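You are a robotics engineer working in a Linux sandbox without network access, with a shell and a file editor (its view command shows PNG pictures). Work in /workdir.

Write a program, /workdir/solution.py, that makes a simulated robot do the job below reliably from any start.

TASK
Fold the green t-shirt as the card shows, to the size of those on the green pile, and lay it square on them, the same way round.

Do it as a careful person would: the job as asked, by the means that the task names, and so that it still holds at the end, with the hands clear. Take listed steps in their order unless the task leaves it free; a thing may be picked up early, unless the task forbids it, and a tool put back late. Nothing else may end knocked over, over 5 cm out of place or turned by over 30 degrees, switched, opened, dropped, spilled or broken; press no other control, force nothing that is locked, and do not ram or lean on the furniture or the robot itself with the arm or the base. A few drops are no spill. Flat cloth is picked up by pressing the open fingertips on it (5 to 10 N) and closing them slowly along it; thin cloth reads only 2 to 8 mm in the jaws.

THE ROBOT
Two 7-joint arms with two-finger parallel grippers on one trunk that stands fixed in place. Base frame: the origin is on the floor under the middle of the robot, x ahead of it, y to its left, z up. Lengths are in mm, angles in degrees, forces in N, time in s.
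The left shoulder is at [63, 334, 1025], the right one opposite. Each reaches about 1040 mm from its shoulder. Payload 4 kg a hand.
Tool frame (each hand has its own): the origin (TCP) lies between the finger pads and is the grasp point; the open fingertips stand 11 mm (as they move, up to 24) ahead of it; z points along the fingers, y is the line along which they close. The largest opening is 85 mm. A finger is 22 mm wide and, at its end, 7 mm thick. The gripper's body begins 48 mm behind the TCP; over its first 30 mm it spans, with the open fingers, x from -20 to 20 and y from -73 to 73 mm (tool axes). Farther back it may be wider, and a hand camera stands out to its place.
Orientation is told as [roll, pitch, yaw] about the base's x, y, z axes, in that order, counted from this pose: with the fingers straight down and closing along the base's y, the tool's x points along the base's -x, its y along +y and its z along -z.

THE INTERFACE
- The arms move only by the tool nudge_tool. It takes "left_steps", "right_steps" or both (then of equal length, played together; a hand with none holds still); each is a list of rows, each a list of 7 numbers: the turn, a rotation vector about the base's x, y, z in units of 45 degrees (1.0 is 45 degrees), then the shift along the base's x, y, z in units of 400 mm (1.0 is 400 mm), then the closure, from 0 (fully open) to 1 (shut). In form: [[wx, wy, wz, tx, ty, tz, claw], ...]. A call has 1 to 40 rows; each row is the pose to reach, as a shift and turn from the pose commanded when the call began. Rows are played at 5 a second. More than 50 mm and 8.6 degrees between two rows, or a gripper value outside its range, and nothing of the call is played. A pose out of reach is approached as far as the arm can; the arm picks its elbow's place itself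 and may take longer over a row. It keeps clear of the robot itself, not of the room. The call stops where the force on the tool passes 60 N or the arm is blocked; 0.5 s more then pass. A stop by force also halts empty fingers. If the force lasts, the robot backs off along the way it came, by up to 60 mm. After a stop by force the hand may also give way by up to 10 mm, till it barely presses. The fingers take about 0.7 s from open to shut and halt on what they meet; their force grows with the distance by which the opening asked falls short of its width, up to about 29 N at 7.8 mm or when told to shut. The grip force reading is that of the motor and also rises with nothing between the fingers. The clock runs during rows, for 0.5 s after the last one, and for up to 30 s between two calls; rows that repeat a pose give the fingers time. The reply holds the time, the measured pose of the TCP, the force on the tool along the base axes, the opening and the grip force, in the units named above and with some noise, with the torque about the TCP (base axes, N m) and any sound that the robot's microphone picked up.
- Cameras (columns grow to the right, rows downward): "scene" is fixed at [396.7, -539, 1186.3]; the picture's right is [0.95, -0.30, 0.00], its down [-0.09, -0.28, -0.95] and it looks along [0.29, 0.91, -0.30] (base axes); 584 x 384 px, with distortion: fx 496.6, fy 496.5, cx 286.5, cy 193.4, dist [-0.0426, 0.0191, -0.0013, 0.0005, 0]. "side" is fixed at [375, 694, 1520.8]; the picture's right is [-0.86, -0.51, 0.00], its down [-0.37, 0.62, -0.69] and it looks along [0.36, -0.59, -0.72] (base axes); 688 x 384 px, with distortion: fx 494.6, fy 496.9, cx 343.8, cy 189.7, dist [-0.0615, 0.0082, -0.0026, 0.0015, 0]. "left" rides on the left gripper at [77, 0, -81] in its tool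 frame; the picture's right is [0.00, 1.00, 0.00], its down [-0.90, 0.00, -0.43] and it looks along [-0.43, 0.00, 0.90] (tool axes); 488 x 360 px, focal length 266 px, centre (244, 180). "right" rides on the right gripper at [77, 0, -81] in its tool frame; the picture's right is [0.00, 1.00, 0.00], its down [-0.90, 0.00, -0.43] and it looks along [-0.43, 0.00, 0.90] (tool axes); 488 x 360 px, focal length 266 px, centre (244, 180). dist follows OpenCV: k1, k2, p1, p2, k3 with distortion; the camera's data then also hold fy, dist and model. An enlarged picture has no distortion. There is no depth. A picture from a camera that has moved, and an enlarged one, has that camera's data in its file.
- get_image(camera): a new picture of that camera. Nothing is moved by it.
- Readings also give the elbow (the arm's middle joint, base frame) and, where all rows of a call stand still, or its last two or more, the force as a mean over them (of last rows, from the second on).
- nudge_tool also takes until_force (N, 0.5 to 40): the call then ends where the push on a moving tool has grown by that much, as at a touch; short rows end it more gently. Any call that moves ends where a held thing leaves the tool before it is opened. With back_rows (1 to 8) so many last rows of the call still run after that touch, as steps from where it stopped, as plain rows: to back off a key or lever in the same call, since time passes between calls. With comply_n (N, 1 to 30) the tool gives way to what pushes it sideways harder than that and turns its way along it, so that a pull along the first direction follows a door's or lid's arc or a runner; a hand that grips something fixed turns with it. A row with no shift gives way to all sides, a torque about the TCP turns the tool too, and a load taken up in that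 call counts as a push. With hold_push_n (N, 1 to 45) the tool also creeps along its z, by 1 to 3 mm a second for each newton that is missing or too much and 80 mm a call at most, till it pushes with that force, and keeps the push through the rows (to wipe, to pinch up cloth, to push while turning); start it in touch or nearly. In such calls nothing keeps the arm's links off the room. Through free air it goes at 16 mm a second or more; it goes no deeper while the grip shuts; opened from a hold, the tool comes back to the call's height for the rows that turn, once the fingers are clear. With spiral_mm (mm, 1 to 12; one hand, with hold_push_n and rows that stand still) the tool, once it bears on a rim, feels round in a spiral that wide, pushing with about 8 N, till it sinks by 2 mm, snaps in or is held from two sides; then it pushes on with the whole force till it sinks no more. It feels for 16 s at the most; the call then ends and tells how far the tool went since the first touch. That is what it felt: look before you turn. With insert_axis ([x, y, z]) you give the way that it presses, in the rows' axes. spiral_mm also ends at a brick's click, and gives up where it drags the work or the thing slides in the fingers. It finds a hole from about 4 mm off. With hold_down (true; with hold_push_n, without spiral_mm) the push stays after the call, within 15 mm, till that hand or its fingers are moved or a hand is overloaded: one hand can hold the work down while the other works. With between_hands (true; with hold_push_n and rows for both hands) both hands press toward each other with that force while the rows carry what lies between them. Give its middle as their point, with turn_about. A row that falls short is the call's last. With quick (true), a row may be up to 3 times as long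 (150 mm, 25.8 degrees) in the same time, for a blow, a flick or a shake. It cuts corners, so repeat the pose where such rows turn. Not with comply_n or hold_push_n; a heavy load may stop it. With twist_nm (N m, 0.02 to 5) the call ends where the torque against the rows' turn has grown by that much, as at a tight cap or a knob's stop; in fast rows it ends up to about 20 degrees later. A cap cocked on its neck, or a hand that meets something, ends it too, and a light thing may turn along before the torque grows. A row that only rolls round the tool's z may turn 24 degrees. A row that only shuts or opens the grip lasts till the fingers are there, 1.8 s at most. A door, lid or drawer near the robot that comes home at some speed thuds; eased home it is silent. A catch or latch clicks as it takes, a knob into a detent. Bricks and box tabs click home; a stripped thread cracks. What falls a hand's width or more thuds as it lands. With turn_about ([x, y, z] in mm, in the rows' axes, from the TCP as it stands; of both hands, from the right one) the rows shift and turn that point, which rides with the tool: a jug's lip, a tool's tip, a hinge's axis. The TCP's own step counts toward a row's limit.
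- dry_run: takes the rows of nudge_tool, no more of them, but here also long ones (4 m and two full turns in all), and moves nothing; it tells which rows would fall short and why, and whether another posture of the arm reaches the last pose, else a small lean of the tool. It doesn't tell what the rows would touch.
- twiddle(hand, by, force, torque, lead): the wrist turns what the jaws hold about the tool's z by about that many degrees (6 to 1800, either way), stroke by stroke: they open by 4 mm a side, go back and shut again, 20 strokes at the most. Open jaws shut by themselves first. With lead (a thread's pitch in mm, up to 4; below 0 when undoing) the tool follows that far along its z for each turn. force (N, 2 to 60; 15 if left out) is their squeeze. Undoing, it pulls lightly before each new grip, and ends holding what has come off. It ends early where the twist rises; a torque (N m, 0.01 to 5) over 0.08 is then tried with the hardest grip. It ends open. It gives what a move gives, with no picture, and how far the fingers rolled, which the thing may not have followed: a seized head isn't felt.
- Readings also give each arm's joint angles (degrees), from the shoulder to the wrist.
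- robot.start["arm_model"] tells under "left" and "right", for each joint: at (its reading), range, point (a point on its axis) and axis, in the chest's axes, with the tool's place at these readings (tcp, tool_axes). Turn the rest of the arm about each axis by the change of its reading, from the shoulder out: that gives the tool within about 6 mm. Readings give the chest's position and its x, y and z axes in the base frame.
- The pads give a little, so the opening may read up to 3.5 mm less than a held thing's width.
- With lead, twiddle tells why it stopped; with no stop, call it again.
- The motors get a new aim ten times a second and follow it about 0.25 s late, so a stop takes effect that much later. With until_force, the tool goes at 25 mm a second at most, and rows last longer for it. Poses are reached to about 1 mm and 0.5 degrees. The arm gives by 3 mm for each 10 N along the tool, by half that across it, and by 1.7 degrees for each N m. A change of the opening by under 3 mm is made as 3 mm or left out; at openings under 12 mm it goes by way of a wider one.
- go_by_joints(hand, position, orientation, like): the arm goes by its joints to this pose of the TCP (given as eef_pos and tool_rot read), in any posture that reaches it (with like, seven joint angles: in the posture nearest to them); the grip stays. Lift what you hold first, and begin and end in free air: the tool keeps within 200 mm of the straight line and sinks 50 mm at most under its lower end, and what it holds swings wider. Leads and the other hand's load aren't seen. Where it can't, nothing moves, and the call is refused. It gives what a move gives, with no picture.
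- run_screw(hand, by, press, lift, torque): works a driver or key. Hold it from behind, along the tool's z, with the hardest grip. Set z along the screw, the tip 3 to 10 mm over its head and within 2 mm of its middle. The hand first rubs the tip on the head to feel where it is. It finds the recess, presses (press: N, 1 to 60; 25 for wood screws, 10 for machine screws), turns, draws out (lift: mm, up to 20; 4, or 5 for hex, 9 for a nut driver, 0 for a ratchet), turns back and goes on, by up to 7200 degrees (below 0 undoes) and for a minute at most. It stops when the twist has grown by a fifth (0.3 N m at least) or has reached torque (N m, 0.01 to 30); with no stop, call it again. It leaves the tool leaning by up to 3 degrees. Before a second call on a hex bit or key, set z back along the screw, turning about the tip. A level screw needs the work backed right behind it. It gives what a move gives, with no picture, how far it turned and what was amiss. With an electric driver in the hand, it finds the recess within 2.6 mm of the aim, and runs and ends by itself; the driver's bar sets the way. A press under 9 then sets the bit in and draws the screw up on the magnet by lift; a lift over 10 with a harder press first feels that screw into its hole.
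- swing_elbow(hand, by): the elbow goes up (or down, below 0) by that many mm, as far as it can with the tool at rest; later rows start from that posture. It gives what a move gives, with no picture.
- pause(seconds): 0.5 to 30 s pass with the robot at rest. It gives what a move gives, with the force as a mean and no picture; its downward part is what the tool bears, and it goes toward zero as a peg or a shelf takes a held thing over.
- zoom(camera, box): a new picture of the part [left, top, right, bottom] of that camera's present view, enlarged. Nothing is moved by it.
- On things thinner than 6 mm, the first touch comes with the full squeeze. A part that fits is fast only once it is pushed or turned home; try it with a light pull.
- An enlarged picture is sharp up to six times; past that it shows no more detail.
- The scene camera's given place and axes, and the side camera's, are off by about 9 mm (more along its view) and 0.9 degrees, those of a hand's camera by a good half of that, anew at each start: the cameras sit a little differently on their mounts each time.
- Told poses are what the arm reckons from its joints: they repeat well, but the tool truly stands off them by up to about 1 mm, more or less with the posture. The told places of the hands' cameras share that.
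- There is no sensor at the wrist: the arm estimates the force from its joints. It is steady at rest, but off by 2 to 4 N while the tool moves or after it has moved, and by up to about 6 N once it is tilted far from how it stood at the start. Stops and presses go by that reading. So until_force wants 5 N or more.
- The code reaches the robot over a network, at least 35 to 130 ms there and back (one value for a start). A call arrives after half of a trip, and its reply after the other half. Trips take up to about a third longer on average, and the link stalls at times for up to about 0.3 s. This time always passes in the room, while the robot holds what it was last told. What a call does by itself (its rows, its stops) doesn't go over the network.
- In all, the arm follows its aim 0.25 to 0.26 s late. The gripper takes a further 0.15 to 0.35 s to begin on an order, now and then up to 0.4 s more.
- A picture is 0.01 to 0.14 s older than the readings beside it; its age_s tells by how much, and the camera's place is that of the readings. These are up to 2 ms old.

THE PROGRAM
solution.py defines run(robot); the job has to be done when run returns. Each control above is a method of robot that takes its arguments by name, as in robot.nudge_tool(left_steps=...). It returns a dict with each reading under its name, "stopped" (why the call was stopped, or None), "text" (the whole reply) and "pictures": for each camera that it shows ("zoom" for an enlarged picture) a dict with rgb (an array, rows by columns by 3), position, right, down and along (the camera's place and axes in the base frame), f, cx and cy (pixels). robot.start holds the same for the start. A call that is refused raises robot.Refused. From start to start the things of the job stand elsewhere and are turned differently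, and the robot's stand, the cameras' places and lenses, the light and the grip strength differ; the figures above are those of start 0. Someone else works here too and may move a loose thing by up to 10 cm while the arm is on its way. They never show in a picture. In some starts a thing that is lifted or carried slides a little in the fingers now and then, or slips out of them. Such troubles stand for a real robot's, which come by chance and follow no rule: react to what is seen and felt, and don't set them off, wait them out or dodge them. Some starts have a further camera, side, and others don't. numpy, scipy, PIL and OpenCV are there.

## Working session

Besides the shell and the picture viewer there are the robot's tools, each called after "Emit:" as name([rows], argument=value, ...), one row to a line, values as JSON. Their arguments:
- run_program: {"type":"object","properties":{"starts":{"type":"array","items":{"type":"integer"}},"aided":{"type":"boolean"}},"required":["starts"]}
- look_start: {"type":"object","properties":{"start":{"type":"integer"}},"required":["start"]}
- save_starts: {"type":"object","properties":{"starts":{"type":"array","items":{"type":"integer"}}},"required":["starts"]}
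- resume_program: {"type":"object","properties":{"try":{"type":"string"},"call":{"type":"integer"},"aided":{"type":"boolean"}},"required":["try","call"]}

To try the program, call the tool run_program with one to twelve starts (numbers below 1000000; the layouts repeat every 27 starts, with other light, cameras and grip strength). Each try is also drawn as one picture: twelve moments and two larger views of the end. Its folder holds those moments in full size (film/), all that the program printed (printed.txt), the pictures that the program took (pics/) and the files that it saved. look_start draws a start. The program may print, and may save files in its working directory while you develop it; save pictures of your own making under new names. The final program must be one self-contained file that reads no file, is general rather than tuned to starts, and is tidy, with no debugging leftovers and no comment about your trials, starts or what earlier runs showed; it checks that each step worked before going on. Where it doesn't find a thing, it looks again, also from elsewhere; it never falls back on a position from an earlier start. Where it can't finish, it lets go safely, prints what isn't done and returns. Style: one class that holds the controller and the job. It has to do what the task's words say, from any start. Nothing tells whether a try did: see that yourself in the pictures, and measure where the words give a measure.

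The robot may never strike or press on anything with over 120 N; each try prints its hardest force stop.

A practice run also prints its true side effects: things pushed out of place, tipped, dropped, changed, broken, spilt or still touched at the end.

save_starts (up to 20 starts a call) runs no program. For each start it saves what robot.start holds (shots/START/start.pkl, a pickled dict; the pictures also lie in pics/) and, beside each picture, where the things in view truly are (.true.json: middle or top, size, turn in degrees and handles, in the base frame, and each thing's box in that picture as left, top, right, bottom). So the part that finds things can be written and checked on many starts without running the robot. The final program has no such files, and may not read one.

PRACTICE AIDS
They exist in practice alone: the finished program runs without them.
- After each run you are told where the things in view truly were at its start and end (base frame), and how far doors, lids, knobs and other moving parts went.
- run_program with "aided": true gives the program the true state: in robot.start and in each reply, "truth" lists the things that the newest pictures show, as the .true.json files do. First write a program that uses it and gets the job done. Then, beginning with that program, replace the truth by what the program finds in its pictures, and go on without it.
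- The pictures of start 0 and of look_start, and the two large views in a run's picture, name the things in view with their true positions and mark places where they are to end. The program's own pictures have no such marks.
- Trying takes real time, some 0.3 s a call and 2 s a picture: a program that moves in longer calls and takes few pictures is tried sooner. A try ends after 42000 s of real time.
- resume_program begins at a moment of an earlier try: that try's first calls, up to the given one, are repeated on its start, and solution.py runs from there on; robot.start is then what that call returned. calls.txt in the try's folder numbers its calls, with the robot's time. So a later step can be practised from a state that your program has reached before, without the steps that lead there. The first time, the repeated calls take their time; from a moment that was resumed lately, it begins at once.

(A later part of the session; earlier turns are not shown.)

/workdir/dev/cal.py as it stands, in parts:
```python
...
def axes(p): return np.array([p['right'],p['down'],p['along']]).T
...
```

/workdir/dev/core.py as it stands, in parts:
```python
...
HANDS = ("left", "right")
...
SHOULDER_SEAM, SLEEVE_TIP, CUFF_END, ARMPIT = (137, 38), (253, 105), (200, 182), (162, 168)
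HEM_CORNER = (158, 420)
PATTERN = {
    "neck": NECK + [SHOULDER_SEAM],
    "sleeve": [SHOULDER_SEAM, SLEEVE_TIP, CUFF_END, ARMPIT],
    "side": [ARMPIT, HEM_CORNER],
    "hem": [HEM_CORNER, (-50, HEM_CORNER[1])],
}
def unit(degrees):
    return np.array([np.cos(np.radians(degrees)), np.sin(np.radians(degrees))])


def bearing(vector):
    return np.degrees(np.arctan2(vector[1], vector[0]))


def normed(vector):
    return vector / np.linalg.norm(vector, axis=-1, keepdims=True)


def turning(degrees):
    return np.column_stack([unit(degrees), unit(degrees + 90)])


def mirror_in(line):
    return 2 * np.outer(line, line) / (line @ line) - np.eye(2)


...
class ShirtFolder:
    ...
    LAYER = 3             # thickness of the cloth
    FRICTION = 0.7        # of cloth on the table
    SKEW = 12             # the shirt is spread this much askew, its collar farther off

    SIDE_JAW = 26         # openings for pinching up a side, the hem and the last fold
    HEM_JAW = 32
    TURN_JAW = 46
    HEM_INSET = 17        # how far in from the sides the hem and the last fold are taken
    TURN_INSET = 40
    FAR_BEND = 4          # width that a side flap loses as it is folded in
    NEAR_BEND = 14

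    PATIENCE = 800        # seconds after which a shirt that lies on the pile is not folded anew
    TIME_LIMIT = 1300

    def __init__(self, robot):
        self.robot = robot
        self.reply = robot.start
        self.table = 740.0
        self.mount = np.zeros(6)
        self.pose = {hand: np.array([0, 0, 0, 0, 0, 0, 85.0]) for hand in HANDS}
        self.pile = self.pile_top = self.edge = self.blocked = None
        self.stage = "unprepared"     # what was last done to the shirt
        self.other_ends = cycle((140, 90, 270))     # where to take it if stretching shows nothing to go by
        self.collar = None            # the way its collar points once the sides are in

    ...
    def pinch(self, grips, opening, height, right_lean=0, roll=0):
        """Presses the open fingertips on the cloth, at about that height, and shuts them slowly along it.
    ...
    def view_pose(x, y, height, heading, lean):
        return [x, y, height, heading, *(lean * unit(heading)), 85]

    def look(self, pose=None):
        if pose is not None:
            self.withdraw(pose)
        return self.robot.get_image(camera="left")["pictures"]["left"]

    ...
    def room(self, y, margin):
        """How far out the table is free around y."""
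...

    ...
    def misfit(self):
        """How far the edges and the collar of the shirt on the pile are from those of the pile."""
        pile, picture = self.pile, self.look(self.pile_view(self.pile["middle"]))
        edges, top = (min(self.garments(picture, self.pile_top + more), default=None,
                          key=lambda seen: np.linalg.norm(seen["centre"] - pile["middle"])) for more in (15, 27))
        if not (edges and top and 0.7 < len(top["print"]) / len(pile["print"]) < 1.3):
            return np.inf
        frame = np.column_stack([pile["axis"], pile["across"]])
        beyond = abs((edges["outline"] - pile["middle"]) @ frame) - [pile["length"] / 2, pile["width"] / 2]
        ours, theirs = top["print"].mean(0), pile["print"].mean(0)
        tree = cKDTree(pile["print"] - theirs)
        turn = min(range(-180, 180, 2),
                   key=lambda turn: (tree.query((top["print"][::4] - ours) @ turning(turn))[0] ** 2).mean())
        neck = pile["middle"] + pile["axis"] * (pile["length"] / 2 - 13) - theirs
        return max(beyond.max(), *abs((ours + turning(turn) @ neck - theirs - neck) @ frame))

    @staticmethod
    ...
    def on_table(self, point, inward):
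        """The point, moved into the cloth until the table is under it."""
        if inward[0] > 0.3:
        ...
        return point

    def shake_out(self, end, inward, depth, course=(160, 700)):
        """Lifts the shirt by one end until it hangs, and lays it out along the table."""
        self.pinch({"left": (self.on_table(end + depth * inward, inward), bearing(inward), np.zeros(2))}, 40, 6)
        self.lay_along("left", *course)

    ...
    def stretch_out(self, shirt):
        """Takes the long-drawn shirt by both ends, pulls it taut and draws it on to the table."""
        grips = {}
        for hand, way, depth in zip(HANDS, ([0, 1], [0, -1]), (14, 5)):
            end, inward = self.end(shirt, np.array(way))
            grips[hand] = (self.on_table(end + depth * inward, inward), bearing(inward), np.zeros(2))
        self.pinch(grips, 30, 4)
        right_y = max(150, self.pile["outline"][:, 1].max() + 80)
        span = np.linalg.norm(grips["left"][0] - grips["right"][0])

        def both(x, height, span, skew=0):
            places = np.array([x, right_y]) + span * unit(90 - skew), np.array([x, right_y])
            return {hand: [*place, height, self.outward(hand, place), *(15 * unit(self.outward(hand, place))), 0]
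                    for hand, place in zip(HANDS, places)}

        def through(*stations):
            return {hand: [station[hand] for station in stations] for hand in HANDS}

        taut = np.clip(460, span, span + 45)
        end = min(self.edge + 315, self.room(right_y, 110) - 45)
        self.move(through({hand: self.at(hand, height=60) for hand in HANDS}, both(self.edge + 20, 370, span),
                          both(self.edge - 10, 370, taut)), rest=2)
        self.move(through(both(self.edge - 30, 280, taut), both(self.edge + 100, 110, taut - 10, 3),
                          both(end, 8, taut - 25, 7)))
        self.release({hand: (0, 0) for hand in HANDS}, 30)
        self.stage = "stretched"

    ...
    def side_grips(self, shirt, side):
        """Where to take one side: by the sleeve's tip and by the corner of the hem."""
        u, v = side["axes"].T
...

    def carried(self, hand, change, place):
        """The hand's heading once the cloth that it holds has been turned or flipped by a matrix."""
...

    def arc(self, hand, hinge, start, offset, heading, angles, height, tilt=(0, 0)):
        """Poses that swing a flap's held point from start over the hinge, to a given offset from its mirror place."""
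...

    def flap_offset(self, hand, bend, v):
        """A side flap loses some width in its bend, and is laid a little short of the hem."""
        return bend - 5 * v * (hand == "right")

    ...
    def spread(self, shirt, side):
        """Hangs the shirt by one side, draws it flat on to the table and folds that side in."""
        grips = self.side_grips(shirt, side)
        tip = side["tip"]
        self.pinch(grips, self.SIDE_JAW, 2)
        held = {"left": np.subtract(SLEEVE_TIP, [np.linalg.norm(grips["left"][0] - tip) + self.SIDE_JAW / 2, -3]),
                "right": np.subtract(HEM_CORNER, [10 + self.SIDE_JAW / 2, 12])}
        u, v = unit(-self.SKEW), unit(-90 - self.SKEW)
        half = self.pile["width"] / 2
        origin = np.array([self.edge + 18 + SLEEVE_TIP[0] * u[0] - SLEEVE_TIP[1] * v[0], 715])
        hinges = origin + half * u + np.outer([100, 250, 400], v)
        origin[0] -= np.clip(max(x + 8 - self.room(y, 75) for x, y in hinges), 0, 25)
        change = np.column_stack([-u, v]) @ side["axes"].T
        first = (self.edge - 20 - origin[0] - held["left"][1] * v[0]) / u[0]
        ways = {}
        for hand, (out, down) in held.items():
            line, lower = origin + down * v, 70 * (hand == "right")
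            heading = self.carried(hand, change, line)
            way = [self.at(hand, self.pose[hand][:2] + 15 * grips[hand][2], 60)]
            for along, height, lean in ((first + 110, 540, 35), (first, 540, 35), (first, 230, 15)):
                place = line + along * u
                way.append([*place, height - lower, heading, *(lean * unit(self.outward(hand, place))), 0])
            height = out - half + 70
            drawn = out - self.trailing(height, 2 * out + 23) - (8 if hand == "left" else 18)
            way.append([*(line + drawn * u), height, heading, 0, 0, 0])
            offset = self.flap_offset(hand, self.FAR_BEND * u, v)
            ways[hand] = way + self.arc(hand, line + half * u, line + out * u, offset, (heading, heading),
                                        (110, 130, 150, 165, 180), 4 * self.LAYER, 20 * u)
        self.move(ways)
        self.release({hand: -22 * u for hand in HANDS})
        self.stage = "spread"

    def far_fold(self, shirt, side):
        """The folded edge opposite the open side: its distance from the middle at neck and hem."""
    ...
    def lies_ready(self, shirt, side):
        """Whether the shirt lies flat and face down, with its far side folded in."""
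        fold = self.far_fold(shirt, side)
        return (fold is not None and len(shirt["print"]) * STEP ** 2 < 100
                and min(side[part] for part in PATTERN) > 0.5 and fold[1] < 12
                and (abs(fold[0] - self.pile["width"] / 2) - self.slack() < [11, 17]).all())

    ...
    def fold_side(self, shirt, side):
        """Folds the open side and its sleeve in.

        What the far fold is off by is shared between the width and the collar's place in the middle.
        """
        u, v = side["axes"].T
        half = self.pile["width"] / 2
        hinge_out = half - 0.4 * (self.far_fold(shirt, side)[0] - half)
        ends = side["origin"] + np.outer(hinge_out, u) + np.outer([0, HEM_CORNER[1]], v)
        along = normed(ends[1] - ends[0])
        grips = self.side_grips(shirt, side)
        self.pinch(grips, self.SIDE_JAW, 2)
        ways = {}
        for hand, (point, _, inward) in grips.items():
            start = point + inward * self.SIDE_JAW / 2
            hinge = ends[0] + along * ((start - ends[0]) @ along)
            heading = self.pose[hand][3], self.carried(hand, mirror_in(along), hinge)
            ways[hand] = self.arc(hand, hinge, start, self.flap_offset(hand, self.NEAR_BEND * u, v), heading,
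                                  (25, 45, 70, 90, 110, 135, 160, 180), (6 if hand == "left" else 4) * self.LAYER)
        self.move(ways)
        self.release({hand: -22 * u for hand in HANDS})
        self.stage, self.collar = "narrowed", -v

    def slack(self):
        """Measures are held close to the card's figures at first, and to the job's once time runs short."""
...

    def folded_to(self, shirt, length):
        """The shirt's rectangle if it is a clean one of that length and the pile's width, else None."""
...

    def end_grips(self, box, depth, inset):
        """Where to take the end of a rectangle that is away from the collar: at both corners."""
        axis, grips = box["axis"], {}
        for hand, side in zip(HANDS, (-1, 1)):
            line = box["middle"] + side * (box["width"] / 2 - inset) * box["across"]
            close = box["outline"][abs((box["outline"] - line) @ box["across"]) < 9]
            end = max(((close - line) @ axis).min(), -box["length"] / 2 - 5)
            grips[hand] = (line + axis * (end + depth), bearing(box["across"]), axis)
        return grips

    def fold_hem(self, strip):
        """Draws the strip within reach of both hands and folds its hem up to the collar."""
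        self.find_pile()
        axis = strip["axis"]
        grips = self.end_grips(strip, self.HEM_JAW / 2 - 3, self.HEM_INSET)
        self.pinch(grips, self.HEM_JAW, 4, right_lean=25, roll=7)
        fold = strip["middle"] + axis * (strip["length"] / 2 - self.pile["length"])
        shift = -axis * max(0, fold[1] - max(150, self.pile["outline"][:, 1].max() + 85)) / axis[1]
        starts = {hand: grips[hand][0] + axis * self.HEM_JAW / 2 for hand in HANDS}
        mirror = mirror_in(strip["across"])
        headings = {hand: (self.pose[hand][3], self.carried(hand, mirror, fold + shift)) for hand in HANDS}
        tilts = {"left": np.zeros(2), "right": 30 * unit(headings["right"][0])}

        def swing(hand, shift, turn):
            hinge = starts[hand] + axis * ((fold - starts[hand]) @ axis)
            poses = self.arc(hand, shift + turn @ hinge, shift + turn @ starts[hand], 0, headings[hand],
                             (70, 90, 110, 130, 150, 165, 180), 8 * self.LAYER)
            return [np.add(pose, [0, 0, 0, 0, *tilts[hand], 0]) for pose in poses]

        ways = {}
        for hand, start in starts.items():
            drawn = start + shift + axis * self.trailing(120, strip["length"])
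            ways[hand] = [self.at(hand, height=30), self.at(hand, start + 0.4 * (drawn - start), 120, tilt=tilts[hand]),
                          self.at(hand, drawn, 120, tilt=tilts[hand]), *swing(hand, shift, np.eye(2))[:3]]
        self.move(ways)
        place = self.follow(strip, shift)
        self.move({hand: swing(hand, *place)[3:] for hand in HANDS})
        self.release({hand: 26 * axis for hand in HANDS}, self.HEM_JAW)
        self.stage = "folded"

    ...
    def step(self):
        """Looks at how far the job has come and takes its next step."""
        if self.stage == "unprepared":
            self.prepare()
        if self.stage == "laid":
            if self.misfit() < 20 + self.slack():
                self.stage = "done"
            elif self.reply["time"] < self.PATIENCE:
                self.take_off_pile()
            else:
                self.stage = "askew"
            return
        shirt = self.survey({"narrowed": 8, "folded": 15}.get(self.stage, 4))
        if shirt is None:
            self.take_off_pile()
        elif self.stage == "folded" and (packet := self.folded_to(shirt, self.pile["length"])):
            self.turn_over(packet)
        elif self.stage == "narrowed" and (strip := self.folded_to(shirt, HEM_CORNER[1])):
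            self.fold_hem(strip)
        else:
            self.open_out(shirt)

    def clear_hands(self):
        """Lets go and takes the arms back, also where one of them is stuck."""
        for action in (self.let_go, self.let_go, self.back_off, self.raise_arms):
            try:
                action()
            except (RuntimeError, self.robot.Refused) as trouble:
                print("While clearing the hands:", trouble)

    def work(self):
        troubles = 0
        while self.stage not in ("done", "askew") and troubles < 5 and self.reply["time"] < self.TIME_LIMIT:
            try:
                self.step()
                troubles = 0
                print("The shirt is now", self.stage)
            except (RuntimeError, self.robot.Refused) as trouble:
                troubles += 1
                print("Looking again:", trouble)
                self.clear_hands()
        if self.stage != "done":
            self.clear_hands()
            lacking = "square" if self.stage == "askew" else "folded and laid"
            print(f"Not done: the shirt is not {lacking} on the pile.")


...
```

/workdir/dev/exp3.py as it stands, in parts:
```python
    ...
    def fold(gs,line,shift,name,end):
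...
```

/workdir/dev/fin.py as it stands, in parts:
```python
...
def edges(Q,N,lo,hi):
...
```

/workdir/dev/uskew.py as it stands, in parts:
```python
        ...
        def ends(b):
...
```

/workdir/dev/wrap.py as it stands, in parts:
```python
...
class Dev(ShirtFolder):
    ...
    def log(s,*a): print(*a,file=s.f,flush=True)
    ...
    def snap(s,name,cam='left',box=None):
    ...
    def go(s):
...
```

View /workdir/dev/s.jpg

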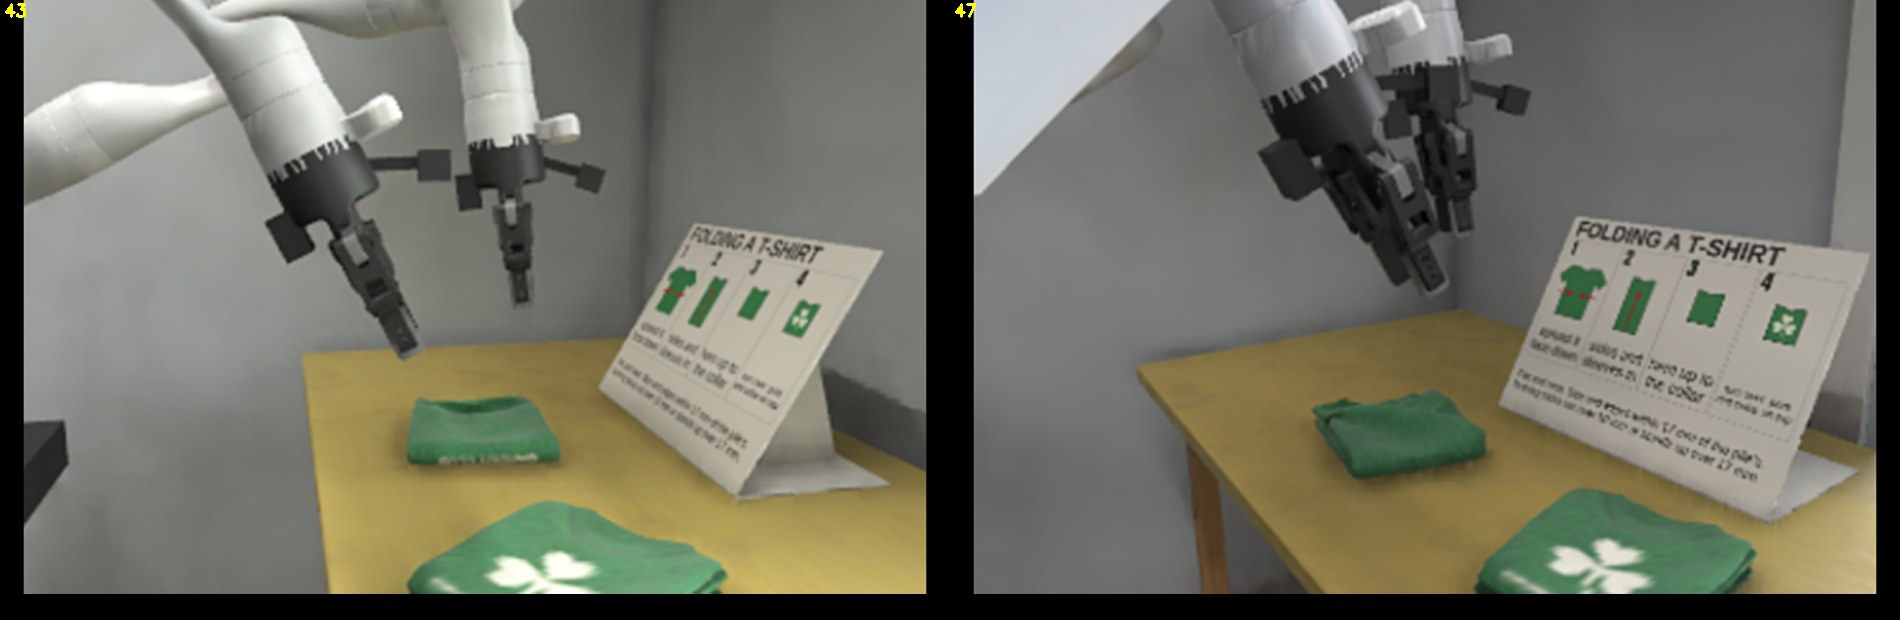

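```bash
cd /workdir/dev; python3 useq.py 018 46,49 0 15
```

```text
start 46 edge 494.5 room [np.float64(878.5), np.float64(850.0), np.float64(851.5), np.float64(1200.0), np.float64(1200.0)]
  029 35856 0 {'neck': 0.48, 'sleeve': 0.7, 'side': 0.08, 'hem': 0.0} [655. 326.] -136 None
  042 45819 38 {'neck': 0.92, 'sleeve': 0.47, 'side': 0.0, 'hem': 0.0} [522. 471.] 4 (array([200.,  -7.]), 12)
  056 45626 0 {'neck': 0.85, 'sleeve': 0.54, 'side': 0.0, 'hem': 0.0} [705. 385.] -14 None
  067 59062 750 {'neck': 0.53, 'sleeve': 0.77, 'side': 0.0, 'hem': 0.0} [723. 458.] 172 None
  080 52643 1937 {'neck': 0.51, 'sleeve': 0.71, 'side': 0.11, 'hem': 0.05} [837. 174.] 68 None
  092 48629 421 {'neck': 0.76, 'sleeve': 0.73, 'side': 0.0, 'hem': 0.0} [709. 475.] 176 None
  104 55082 1394 {'neck': 0.47, 'sleeve': 0.8, 'side': 0.34, 'hem': 0.0} [833. 188.] 70 None
  114 45976 0 {'neck': 0.66, 'sleeve': 0.58, 'side': 0.06, 'hem': 0.0} [687. 640.] -147 None
  126 105887 629 {'neck': 0.77, 'sleeve': 0.89, 'side': 0.11, 'hem': 0.43} [774. 123.] 90 (array([68., 78.]), 15)
  136 57956 0 {'neck': 0.47, 'sleeve': 0.63, 'side': 0.23, 'hem': 0.0} [674. 646.] -52 None
  148 111314 653 {'neck': 0.0, 'sleeve': 0.52, 'side': 0.98, 'hem': 0.92} [967. 368.] 169 (array([174., 153.]), 144)
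  158 63182 2080 {'neck': 0.19, 'sleeve': 0.91, 'side': 0.09, 'hem': 0.0} [812. 617.] -133 (array([-25., 173.]), 32)
  169 92027 0 {'neck': 0.86, 'sleeve': 0.9, 'side': 0.86, 'hem': 0.11} [624. 517.] -43 None
  181 108115 301 {'neck': 0.97, 'sleeve': 0.94, 'side': 0.94, 'hem': 0.74} [796. 706.] -103 (array([90., 85.]), 8)
  191 113517 0 {'neck': 0.91, 'sleeve': 0.89, 'side': 0.9, 'hem': 0.6} [793. 715.] -104 (array([ 88., 102.]), 5)
start 49 edge 494.5 room [np.float64(944.5), np.float64(977.5), np.float64(1200.0), np.float64(1200.0), np.float64(1200.0)]
  029 35914 0 {'neck': 0.49, 'sleeve': 0.7, 'side': 0.08, 'hem': 0.0} [655. 326.] -136 None
  041 46206 218 {'neck': 0.3, 'sleeve': 0.57, 'side': 0.31, 'hem': 0.14} [491. 278.] 94 None
  055 41760 0 {'neck': 0.79, 'sleeve': 0.61, 'side': 0.0, 'hem': 0.0} [732. 299.] 1 None
  066 50263 0 {'neck': 0.55, 'sleeve': 0.7, 'side': 0.0, 'hem': 0.0} [699. 604.] -160 None
  079 100033 0 {'neck': 0.0, 'sleeve': 0.49, 'side': 0.89, 'hem': 0.98} [983. 363.] 169 (array([223., 141.]), 19)
  090 62910 752 {'neck': 0.78, 'sleeve': 0.66, 'side': 0.0, 'hem': 0.0} [565. 460.] 8 None
  103 91177 0 {'neck': 0.76, 'sleeve': 0.89, 'side': 0.88, 'hem': 0.1} [622. 522.] -42 None
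  115 105748 289 {'neck': 0.95, 'sleeve': 0.92, 'side': 0.91, 'hem': 0.85} [789. 702.] -101 (array([93., 72.]), 9)
  126 112396 0 {'neck': 0.93, 'sleeve': 0.9, 'side': 0.91, 'hem': 0.68} [785. 712.] -102 (array([90., 97.]), 9)
  137 75643 0 {'neck': 0.21, 'sleeve': 0.78, 'side': 0.12, 'hem': 0.09} [885. 291.] 109 (array([-86., 123.]), 24)
  151 38376 0 {'neck': 0.45, 'sleeve': 0.76, 'side': 0.05, 'hem': 0.0} [785. 415.] -158 None
  178 49921 1445 {'neck': 0.52, 'sleeve': 0.64, 'side': 0.0, 'hem': 0.0} [702. 594.] -171 None
  189 51469 1575 {'neck': 0.55, 'sleeve': 0.68, 'side': 0.0, 'hem': 0.0} [706. 596.] -171 None
  200 52621 1584 {'neck': 0.65, 'sleeve': 0.67, 'side': 0.01, 'hem': 0.0} [686. 464.] 157 None
  211 95576 2113 {'neck': 0.67, 'sleeve': 0.85, 'side': 0.94, 'hem': 0.95} [903. 564.] -118 (array([-35., 145.]), 6)
```

View /workdir/dev/s.jpg

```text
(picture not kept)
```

```bash
cd /workdir
python3 - <<'EOF'
s=open('dev/core.py').read()
def rep(a,b):
    global s
    assert s.count(a)==1,(a,s.count(a))
    s=s.replace(a,b)
def between(a,b,new):
    global s
    i=s.index(a); j=s.index(b,i); s=s[:i]+new+s[j:]
rep('''HEM_CORNER = (158, 420)
''','''HEM_CORNER = (158, 420)
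DRAWN_LENGTH = 425
''')
rep('"hem": [HEM_CORNER, (-50, HEM_CORNER[1])],','"hem": [(HEM_CORNER[0], DRAWN_LENGTH), (-50, DRAWN_LENGTH)],')
between('    TURN_INSET = 40','\n    PATIENCE','''    TURN_INSET = 32
    TAPER = (2, -8)       # the sides are folded this far beyond the pile's, at the neck and at the hem
    FAR_BEND = {"left": 5, "right": -4}     # how far short of its mirror place a flap is laid
    NEAR_BEND = 14
''')
rep('cycle((140, 90, 270))','cycle((140, 270, 90))')
rep('''        self.collar = None ''','''        self.troubles = 0             # how many steps in a row have failed
        self.collar = None ''')
rep('''        beyond = abs((edges["outline"] - pile["middle"]) @ frame) - [pile["length"] / 2, pile["width"] / 2]
''','''        outline, size = (edges["outline"] - pile["middle"]) @ frame, np.array([pile["length"], pile["width"]])
''')
rep('''        return max(beyond.max(), *abs((ours + turning(turn) @ neck - theirs - neck) @ frame))
''','''        return max(*(abs(outline).max(0) - size / 2), *(np.ptp(outline, axis=0) - size),
                   *abs((ours + turning(turn) @ neck - theirs - neck) @ frame))
''')
rep('How far the edges and the collar of','How far the edges, the size and the collar of')
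rep('''    def shake_out(self''','''    def loose_grip(self, end, inward, depth):
        """Where to take a loose end of the shirt: deeper in after each miss."""
        return self.on_table(end + (depth + 6 * self.troubles) * inward, inward), bearing(inward), np.zeros(2)

    def shake_out(self''')
rep('self.pinch({"left": (self.on_table(end + depth * inward, inward), bearing(inward), np.zeros(2))}, 40, 6)','self.pinch({"left": self.loose_grip(end, inward, depth)}, 40, 6)')
between('''        grips = {}
        for hand, way, depth in zip(HANDS, ([0, 1]''','        self.pinch(grips, 30, 4)','''        grips = {"left": self.loose_grip(*self.end(shirt, unit(90)), 14),
                 "right": self.loose_grip(*self.end(shirt, unit(-90)), 5)}
''')
rep('''    def flap_offset(''','''    def half_widths(self):
        """How far from the middle the sides are folded, at the neck and at the hem.

        The hem is made narrower, as its flaps open a little while the packet is turned over.
        """
        return self.pile["width"] / 2 + np.array(self.TAPER)

    @staticmethod
    def hinge(origin, axes, half_widths, point):
        """The point of a side's crease that lies nearest to a point of its flap."""
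        top, foot = origin + np.column_stack([half_widths, [0, HEM_CORNER[1]]]) @ axes.T
        along = normed(foot - top)
        return top + along * ((point - top) @ along)

    def flap_offset(''')
rep('''        half = self.pile["width"] / 2
        origin = np.array([self.edge + 18''','''        origin = np.array([self.edge + 18''')
rep('''        hinges = origin + half * u + np.outer([100, 250, 400], v)
        origin[0] -= np.clip(max(x + 8 - self.room(y, 75) for x, y in hinges), 0, 25)
''','''        crease = origin + self.pile["width"] / 2 * u + np.outer([100, 250, 400], v)
        origin[0] -= np.clip(max(x + 8 - self.room(y, 75) for x, y in crease), 0, 25)
''')
rep('''            height = out - half + 70
''','''            start = line + out * u
            hinge = self.hinge(origin, np.column_stack([u, v]), self.half_widths(), start)
            height = np.linalg.norm(start - hinge) + 70
''')
rep('self.FAR_BEND * u','self.FAR_BEND[hand] * u')
rep('self.arc(hand, line + half * u, line + out * u, offset,','self.arc(hand, hinge, start, offset,')
rep('(abs(fold[0] - self.pile["width"] / 2) - self.slack() < [11, 17])','(abs(fold[0] - self.half_widths()) - self.slack() < [11, 15])')
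between('''        half = self.pile["width"] / 2
        hinge_out''','        grips = self.side_grips(shirt, side)','''        widths = self.half_widths() - 0.4 * (self.far_fold(shirt, side)[0] - self.half_widths())
''')
rep('hinge = ends[0] + along * ((start - ends[0]) @ along)','hinge = self.hinge(side["origin"], side["axes"], widths, start)')
rep('self.carried(hand, mirror_in(along), hinge)','self.carried(hand, -mirror_in(start - hinge), hinge)')
between('        axis, grips = box["axis"], {}','\n    def fold_hem','''        frame, grips = np.column_stack([box["axis"], box["across"]]), {}
        along, aside = ((box["outline"] - box["middle"]) @ frame).T
        beside = abs(along + box["length"] / 2 - 50) < 25
        for hand, side in zip(HANDS, (-1, 1)):
            line = np.median(aside[beside & (side * aside > 0)]) - side * inset
            end = max(along[abs(aside - line) < 9].min(), -box["length"] / 2 - 5)
            grips[hand] = (box["middle"] + frame @ [end + depth, line], bearing(box["across"]), box["axis"])
        return grips
''')
rep('''            poses = self.arc(hand, shift + turn @ hinge, shift + turn @ starts[hand], 0, headings[hand],
''','''            gathered = -5 * axis * (hand == "right")     # the leaning hand takes up more cloth
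            poses = self.arc(hand, shift + turn @ hinge, shift + turn @ starts[hand], gathered, headings[hand],
''')
rep('self.folded_to(shirt, HEM_CORNER[1])','self.folded_to(shirt, DRAWN_LENGTH)')
rep('self.misfit() < 20 + self.slack()','self.misfit() < 18 + self.slack()')
rep('''        troubles = 0
        while self.stage not in ("done", "askew") and troubles < 5''','''        while self.stage not in ("done", "askew") and self.troubles < 5''')
rep('                troubles = 0\n','                self.troubles = 0\n')
rep('                troubles += 1\n','                self.troubles += 1\n')
open('dev/core.py','w').write(s)
EOF
awk 'length>120{print FILENAME": "FNR": "length}' dev/core.py; python3 dev/offline.py 2; grep -c Traceback /tmp/off/log.txt;  sed -n '/== spread/,/== turn/p' /tmp/off/log.txt | cut -c1-190 | tail -36; diff dev/core_018.py dev/core.py | head -220
```

```text
3.0189082622528076
0
  #58 t=94.2 real=2 l:[610.0, 430.0, 440.0, -0.0, 15.0, -0.0] F[0, 0, 0] o85.0 j7=0 r:[420.0, -430.0, 290.0, 0.0, 15.0, -0.0] F[0, 0, 0] o85.0 j7=0 
  side {'neck': np.float64(0.96), 'sleeve': np.float64(0.97), 'side': np.float64(0.98), 'hem': np.float64(0.88)} [776.2, 718.3] -101.5 fold (array([93.50808326, 89.40213356]), np.float64(0.6
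True
== spread
  pinch {'left': ([518.9, 658.9], -102), 'right': ([549.7, 346.4], -102)} (26, 2) {}
  #60 t=99.0 real=2 l:[518.9, 658.9, 27.0, 78.5, -0.0, -0.0] F[0, 0, 0] o26.000000000000004 j7=0 r:[549.7, 346.4, 27.0, 78.5, 5.8, 28.4] F[0, 0, 0] o26.000000000000004 j7=0 
  #61 t=100.0 real=2 l:[518.9, 658.9, 2.0, 78.5, -0.0, -0.0] F[0, 0, 0] o26.000000000000004 j7=0 r:[549.7, 346.4, 2.0, 78.5, 5.8, 28.4] F[0, 0, 0] o26.000000000000004 j7=0 
  #62 t=103.0 real=2 l:[531.8, 656.8, 2.0, 78.5, -0.0, -0.0] F[0, 0, 0] o2.5 j7=0 r:[562.5, 344.3, 2.0, 78.5, 5.8, 28.4] F[0, 0, 0] o2.5 j7=0 
  #63 t=104.0 real=2 l:[531.8, 656.8, 16.0, 78.5, -0.0, -0.0] F[0, 0, 0] o2.5 j7=0 r:[562.5, 344.3, 16.0, 78.5, 6.0, 28.7] F[0, 0, 0] o2.5 j7=0 
  #66 t=112.4 real=2 l:[720.1, 624.4, 12.0, 78.0, 19.6, -4.2] F[0, 0, 0] o2.5 j7=0 r:[724.9, 317.6, 12.0, 78.0, 44.7, 20.6] F[0, 0, 0] o2.5 j7=0 
  #69 t=113.4 real=2 l:[720.1, 624.4, 12.0, 78.0, 19.6, -4.2] F[0, 0, 0] o26.000000000000004 j7=0 r:[724.9, 317.6, 12.0, 78.0, 44.7, 20.6] F[0, 0, 0] o26.000000000000004 j7=0 
  #70 t=114.8 real=2 l:[694.3, 629.9, 72.0, 78.0, 19.6, -4.2] F[0, 0, 0] o26.000000000000004 j7=0 r:[699.0, 323.1, 72.0, 78.0, 44.7, 20.6] F[0, 0, 0] o26.000000000000004 j7=0 
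  #71 t=119.6 real=2 l:[610.0, 430.0, 440.0, -0.0, 15.0, -0.0] F[0, 0, 0] o85.0 j7=0 r:[420.0, -430.0, 290.0, -0.0, 15.0, -0.0] F[0, 0, 0] o85.0 j7=0 
== fold_side
  pinch {'left': ([518.9, 658.9], -102), 'right': ([549.7, 346.4], -102)} (26, 2) {}
  #73 t=124.4 real=3 l:[518.9, 658.9, 27.0, 78.5, -0.0, -0.0] F[0, 0, 0] o26.000000000000004 j7=0 r:[549.7, 346.4, 27.0, 78.5, 5.8, 28.4] F[0, 0, 0] o26.000000000000004 j7=0 
  #74 t=125.4 real=3 l:[518.9, 658.9, 2.0, 78.5, -0.0, -0.0] F[0, 0, 0] o26.000000000000004 j7=0 r:[549.7, 346.4, 2.0, 78.5, 5.8, 28.4] F[0, 0, 0] o26.000000000000004 j7=0 
  #75 t=128.4 real=3 l:[531.8, 656.8, 2.0, 78.5, -0.0, -0.0] F[0, 0, 0] o2.5 j7=0 r:[562.5, 344.3, 2.0, 78.5, 5.8, 28.4] F[0, 0, 0] o2.5 j7=0 
  #76 t=129.4 real=3 l:[531.8, 656.8, 16.0, 78.5, -0.0, -0.0] F[0, 0, 0] o2.5 j7=0 r:[562.5, 344.3, 16.0, 78.5, 6.0, 28.7] F[0, 0, 0] o2.5 j7=0 
  #79 t=132.4 real=3 l:[790.0, 611.8, 18.0, 81.8, 12.4, 4.7] F[0, 0, 0] o2.5 j7=0 r:[656.7, 332.9, 12.0, 81.8, 23.8, 26.7] F[0, 0, 0] o2.5 j7=0 
  #82 t=133.4 real=3 l:[790.0, 611.8, 18.0, 81.8, 12.4, 4.7] F[0, 0, 0] o26.000000000000004 j7=0 r:[656.7, 332.9, 12.0, 81.8, 23.8, 26.7] F[0, 0, 0] o26.000000000000004 j7=0 
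  #83 t=134.8 real=3 l:[815.9, 606.6, 78.0, 81.8, 17.6, 6.6] F[0, 0, 0] o26.000000000000004 j7=0 r:[682.6, 327.7, 72.0, 81.8, 26.0, 29.1] F[0, 0, 0] o26.000000000000004 j7=0 
  box {'middle': [735.0, 513.3], 'width': 181.5, 'length': 417.6, 'out': 1.0} 78.0 1.0
== fold_hem
  #84 t=139.6 real=3 l:[631.9, -84.6, 340.0, -36.3, 20.1, -14.8] F[0, 0, 0] o85.0 j7=0 r:[420.0, -430.0, 290.0, -0.0, 15.0, 0.0] F[0, 0, 0] o85.0 j7=0 
  pinch {'left': ([766.0, 305.8], 168), 'right': ([622.2, 336.8], 168)} (32, 4) {'right_lean': 25, 'roll': 7}
  #85 t=144.4 real=3 l:[766.0, 305.8, 29.0, -12.0, 1.5, 6.8] F[0, 0, 0] o32.0 j7=0 r:[622.2, 336.8, 29.0, 3.5, 44.5, 9.8] F[0, 0, 0] o32.0 j7=0 
  #86 t=145.4 real=3 l:[766.0, 305.8, 4.0, -12.0, 1.5, 6.8] F[0, 0, 0] o32.0 j7=0 r:[622.2, 336.8, 4.0, 3.5, 44.5, 9.8] F[0, 0, 0] o32.0 j7=0 
  #87 t=148.4 real=3 l:[769.8, 321.3, 4.0, -12.0, 1.5, 6.8] F[0, 0, 0] o2.5 j7=0 r:[621.8, 352.2, 4.0, 3.5, 44.5, 9.8] F[0, 0, 0] o2.5 j7=0 
  #88 t=149.4 real=3 l:[769.8, 321.3, 18.0, -12.0, 1.5, 6.8] F[0, 0, 0] o2.5 j7=0 r:[621.8, 352.2, 18.0, 3.5, 46.2, 11.9] F[0, 0, 0] o2.5 j7=0 
  #91 t=153.0 real=3 l:[741.5, 190.7, 149.4, -12.0, 3.1, -0.7] F[0, 0, 0] o2.5 j7=0 r:[597.0, 218.1, 149.1, -7.8, 29.9, 1.9] F[0, 0, 0] o2.5 j7=0 
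  #92 t=154.8 real=3 l:[764.4, 298.3, 24.0, -12.0, 0.3, -0.0] F[0, 0, 0] o2.5 j7=0 r:[619.4, 323.6, 24.0, -27.6, 36.2, 9.3] F[0, 0, 0] o2.5 j7=0 
  #95 t=155.8 real=3 l:[764.4, 298.3, 24.0, -12.0, 0.3, -0.0] F[0, 0, 0] o32.0 j7=0 r:[619.4, 323.6, 24.0, -27.6, 36.2, 9.3] F[0, 0, 0] o32.0 j7=0 
  #96 t=157.2 real=3 l:[770.9, 328.8, 84.0, -12.0, 2.8, -0.0] F[0, 0, 0] o32.0 j7=0 r:[625.9, 354.1, 84.0, -27.6, 40.5, 14.5] F[0, 0, 0] o32.0 j7=0 
  box {'middle': [682.4, 265.1], 'width': 181.7, 'length': 223.0, 'out': 0.9} 78.1 1.0
== turn_over
29a30
> DRAWN_LENGTH = 425
34c35
<     "hem": [HEM_CORNER, (-50, HEM_CORNER[1])],
---
>     "hem": [(HEM_CORNER[0], DRAWN_LENGTH), (-50, DRAWN_LENGTH)],
82,83c83,85
<     TURN_INSET = 40
<     FAR_BEND = 4          # width that a side flap loses as it is folded in
---
>     TURN_INSET = 32
>     TAPER = (2, -8)       # the sides are folded this far beyond the pile's, at the neck and at the hem
>     FAR_BEND = {"left": 5, "right": -4}     # how far short of its mirror place a flap is laid
97c99,100
<         self.other_ends = cycle((140, 90, 270))     # where to take it if stretching shows nothing to go by
---
>         self.other_ends = cycle((140, 270, 90))     # where to take it if stretching shows nothing to go by
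>         self.troubles = 0             # how many steps in a row have failed
554c557
<         """How far the edges and the collar of the shirt on the pile are from those of the pile."""
---
>         """How far the edges, the size and the collar of the shirt on the pile are from those of the pile."""
561c564
<         beyond = abs((edges["outline"] - pile["middle"]) @ frame) - [pile["length"] / 2, pile["width"] / 2]
---
>         outline, size = (edges["outline"] - pile["middle"]) @ frame, np.array([pile["length"], pile["width"]])
567c570,571
<         return max(beyond.max(), *abs((ours + turning(turn) @ neck - theirs - neck) @ frame))
---
>         return max(*(abs(outline).max(0) - size / 2), *(np.ptp(outline, axis=0) - size),
>                    *abs((ours + turning(turn) @ neck - theirs - neck) @ frame))
621a626,629
>     def loose_grip(self, end, inward, depth):
>         """Where to take a loose end of the shirt: deeper in after each miss."""
>         return self.on_table(end + (depth + 6 * self.troubles) * inward, inward), bearing(inward), np.zeros(2)
> 
624c632
<         self.pinch({"left": (self.on_table(end + depth * inward, inward), bearing(inward), np.zeros(2))}, 40, 6)
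---
>         self.pinch({"left": self.loose_grip(end, inward, depth)}, 40, 6)
638,641c646,647
<         grips = {}
<         for hand, way, depth in zip(HANDS, ([0, 1], [0, -1]), (14, 5)):
<             end, inward = self.end(shirt, np.array(way))
<             grips[hand] = (self.on_table(end + depth * inward, inward), bearing(inward), np.zeros(2))
---
>         grips = {"left": self.loose_grip(*self.end(shirt, unit(90)), 14),
>                  "right": self.loose_grip(*self.end(shirt, unit(-90)), 5)}
692a699,712
>     def half_widths(self):
>         """How far from the middle the sides are folded, at the neck and at the hem.
> 
>         The hem is made narrower, as its flaps open a little while the packet is turned over.
>         """
>         return self.pile["width"] / 2 + np.array(self.TAPER)
> 
>     @staticmethod
>     def hinge(origin, axes, half_widths, point):
>         """The point of a side's crease that lies nearest to a point of its flap."""
>         top, foot = origin + np.column_stack([half_widths, [0, HEM_CORNER[1]]]) @ axes.T
>         along = normed(foot - top)
>         return top + along * ((point - top) @ along)
> 
712d731
<         half = self.pile["width"] / 2
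714,715c733,734
<         hinges = origin + half * u + np.outer([100, 250, 400], v)
<         origin[0] -= np.clip(max(x + 8 - self.room(y, 75) for x, y in hinges), 0, 25)
---
>         crease = origin + self.pile["width"] / 2 * u + np.outer([100, 250, 400], v)
>         origin[0] -= np.clip(max(x + 8 - self.room(y, 75) for x, y in crease), 0, 25)
726c745,747
<             height = out - half + 70
---
>             start = line + out * u
>             hinge = self.hinge(origin, np.column_stack([u, v]), self.half_widths(), start)
>             height = np.linalg.norm(start - hinge) + 70
729,730c750,751
<             offset = self.flap_offset(hand, self.FAR_BEND * u, v)
<             ways[hand] = way + self.arc(hand, line + half * u, line + out * u, offset, (heading, heading),
---
>             offset = self.flap_offset(hand, self.FAR_BEND[hand] * u, v)
>             ways[hand] = way + self.arc(hand, hinge, start, offset, (heading, heading),
750c771
<                 and (abs(fold[0] - self.pile["width"] / 2) - self.slack() < [11, 17]).all())
---
>                 and (abs(fold[0] - self.half_widths()) - self.slack() < [11, 15]).all())
797,800c818
<         half = self.pile["width"] / 2
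<         hinge_out = half - 0.4 * (self.far_fold(shirt, side)[0] - half)
<         ends = side["origin"] + np.outer(hinge_out, u) + np.outer([0, HEM_CORNER[1]], v)
<         along = normed(ends[1] - ends[0])
---
>         widths = self.half_widths() - 0.4 * (self.far_fold(shirt, side)[0] - self.half_widths())
806,807c824,825
<             hinge = ends[0] + along * ((start - ends[0]) @ along)
<             heading = self.pose[hand][3], self.carried(hand, mirror_in(along), hinge)
---
>             hinge = self.hinge(side["origin"], side["axes"], widths, start)
>             heading = self.pose[hand][3], self.carried(hand, -mirror_in(start - hinge), hinge)
828c846,848
<         axis, grips = box["axis"], {}
---
>         frame, grips = np.column_stack([box["axis"], box["across"]]), {}
>         along, aside = ((box["outline"] - box["middle"]) @ frame).T
>         beside = abs(along + box["length"] / 2 - 50) < 25
830,833c850,852
<             line = box["middle"] + side * (box["width"] / 2 - inset) * box["across"]
<             close = box["outline"][abs((box["outline"] - line) @ box["across"]) < 9]
<             end = max(((close - line) @ axis).min(), -box["length"] / 2 - 5)
<             grips[hand] = (line + axis * (end + depth), bearing(box["across"]), axis)
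---
>             line = np.median(aside[beside & (side * aside > 0)]) - side * inset
>             end = max(along[abs(aside - line) < 9].min(), -box["length"] / 2 - 5)
>             grips[hand] = (box["middle"] + frame @ [end + depth, line], bearing(box["across"]), box["axis"])
851c870,871
<             poses = self.arc(hand, shift + turn @ hinge, shift + turn @ starts[hand], 0, headings[hand],
---
>             gathered = -5 * axis * (hand == "right")     # the leaning hand takes up more cloth
>             poses = self.arc(hand, shift + turn @ hinge, shift + turn @ starts[hand], gathered, headings[hand],
898c918
<             if self.misfit() < 20 + self.slack():
---
>             if self.misfit() < 18 + self.slack():
910c930
<         elif self.stage == "narrowed" and (strip := self.folded_to(shirt, HEM_CORNER[1])):
---
>         elif self.stage == "narrowed" and (strip := self.folded_to(shirt, DRAWN_LENGTH)):
924,925c944
<         troubles = 0
<         while self.stage not in ("done", "askew") and troubles < 5 and self.reply["time"] < self.TIME_LIMIT:
---
>         while self.stage not in ("done", "askew") and self.troubles < 5 and self.reply["time"] < self.TIME_LIMIT:
928c947
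<                 troubles = 0
---
>                 self.troubles = 0
931c950
<                 troubles += 1
---
>                 self.troubles += 1
```

```bash
cd /workdir; python3 - <<'EOF'
s=open('dev/core.py').read()
a='''            except (RuntimeError, self.robot.Refused) as trouble:
                self.troubles'''
assert a in s
s=s.replace(a,'''            except (RuntimeError, ValueError, self.robot.Refused) as trouble:
                self.troubles''')
open('dev/core.py','w').write(s)
EOF
cat >> dev/wrap.py <<'EOF'

class Once(Dev):
    """strict until the shirt is on the pile, then stops"""
    def misfit(s):
        super().misfit(); return 0
    def final(s):
        m=s.pile['middle']; s.tag='final'
        try: s.look(s.view_pose(max(m[0]-300,400),m[1]+60,150,-10,80))
        except RuntimeError: pass
        s.snap('final','scene')
EOF
cat > solution.py <<'EOF'
import sys; sys.path.insert(0,'/workdir/dev')
from wrap import *
def run(robot):
    s=Once(robot); s.cap=140; k=int(os.getcwd().split('start')[-1])
    s.TAPER=[(2,-8),(3,-12)][k%2]; s.TURN_INSET=[32,25][k//2%2]; s.log('VARIANT',s.TAPER,s.TURN_INSET); s.go()
EOF
cp dev/core.py dev/core_019.py
```

```text
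(no output)
```

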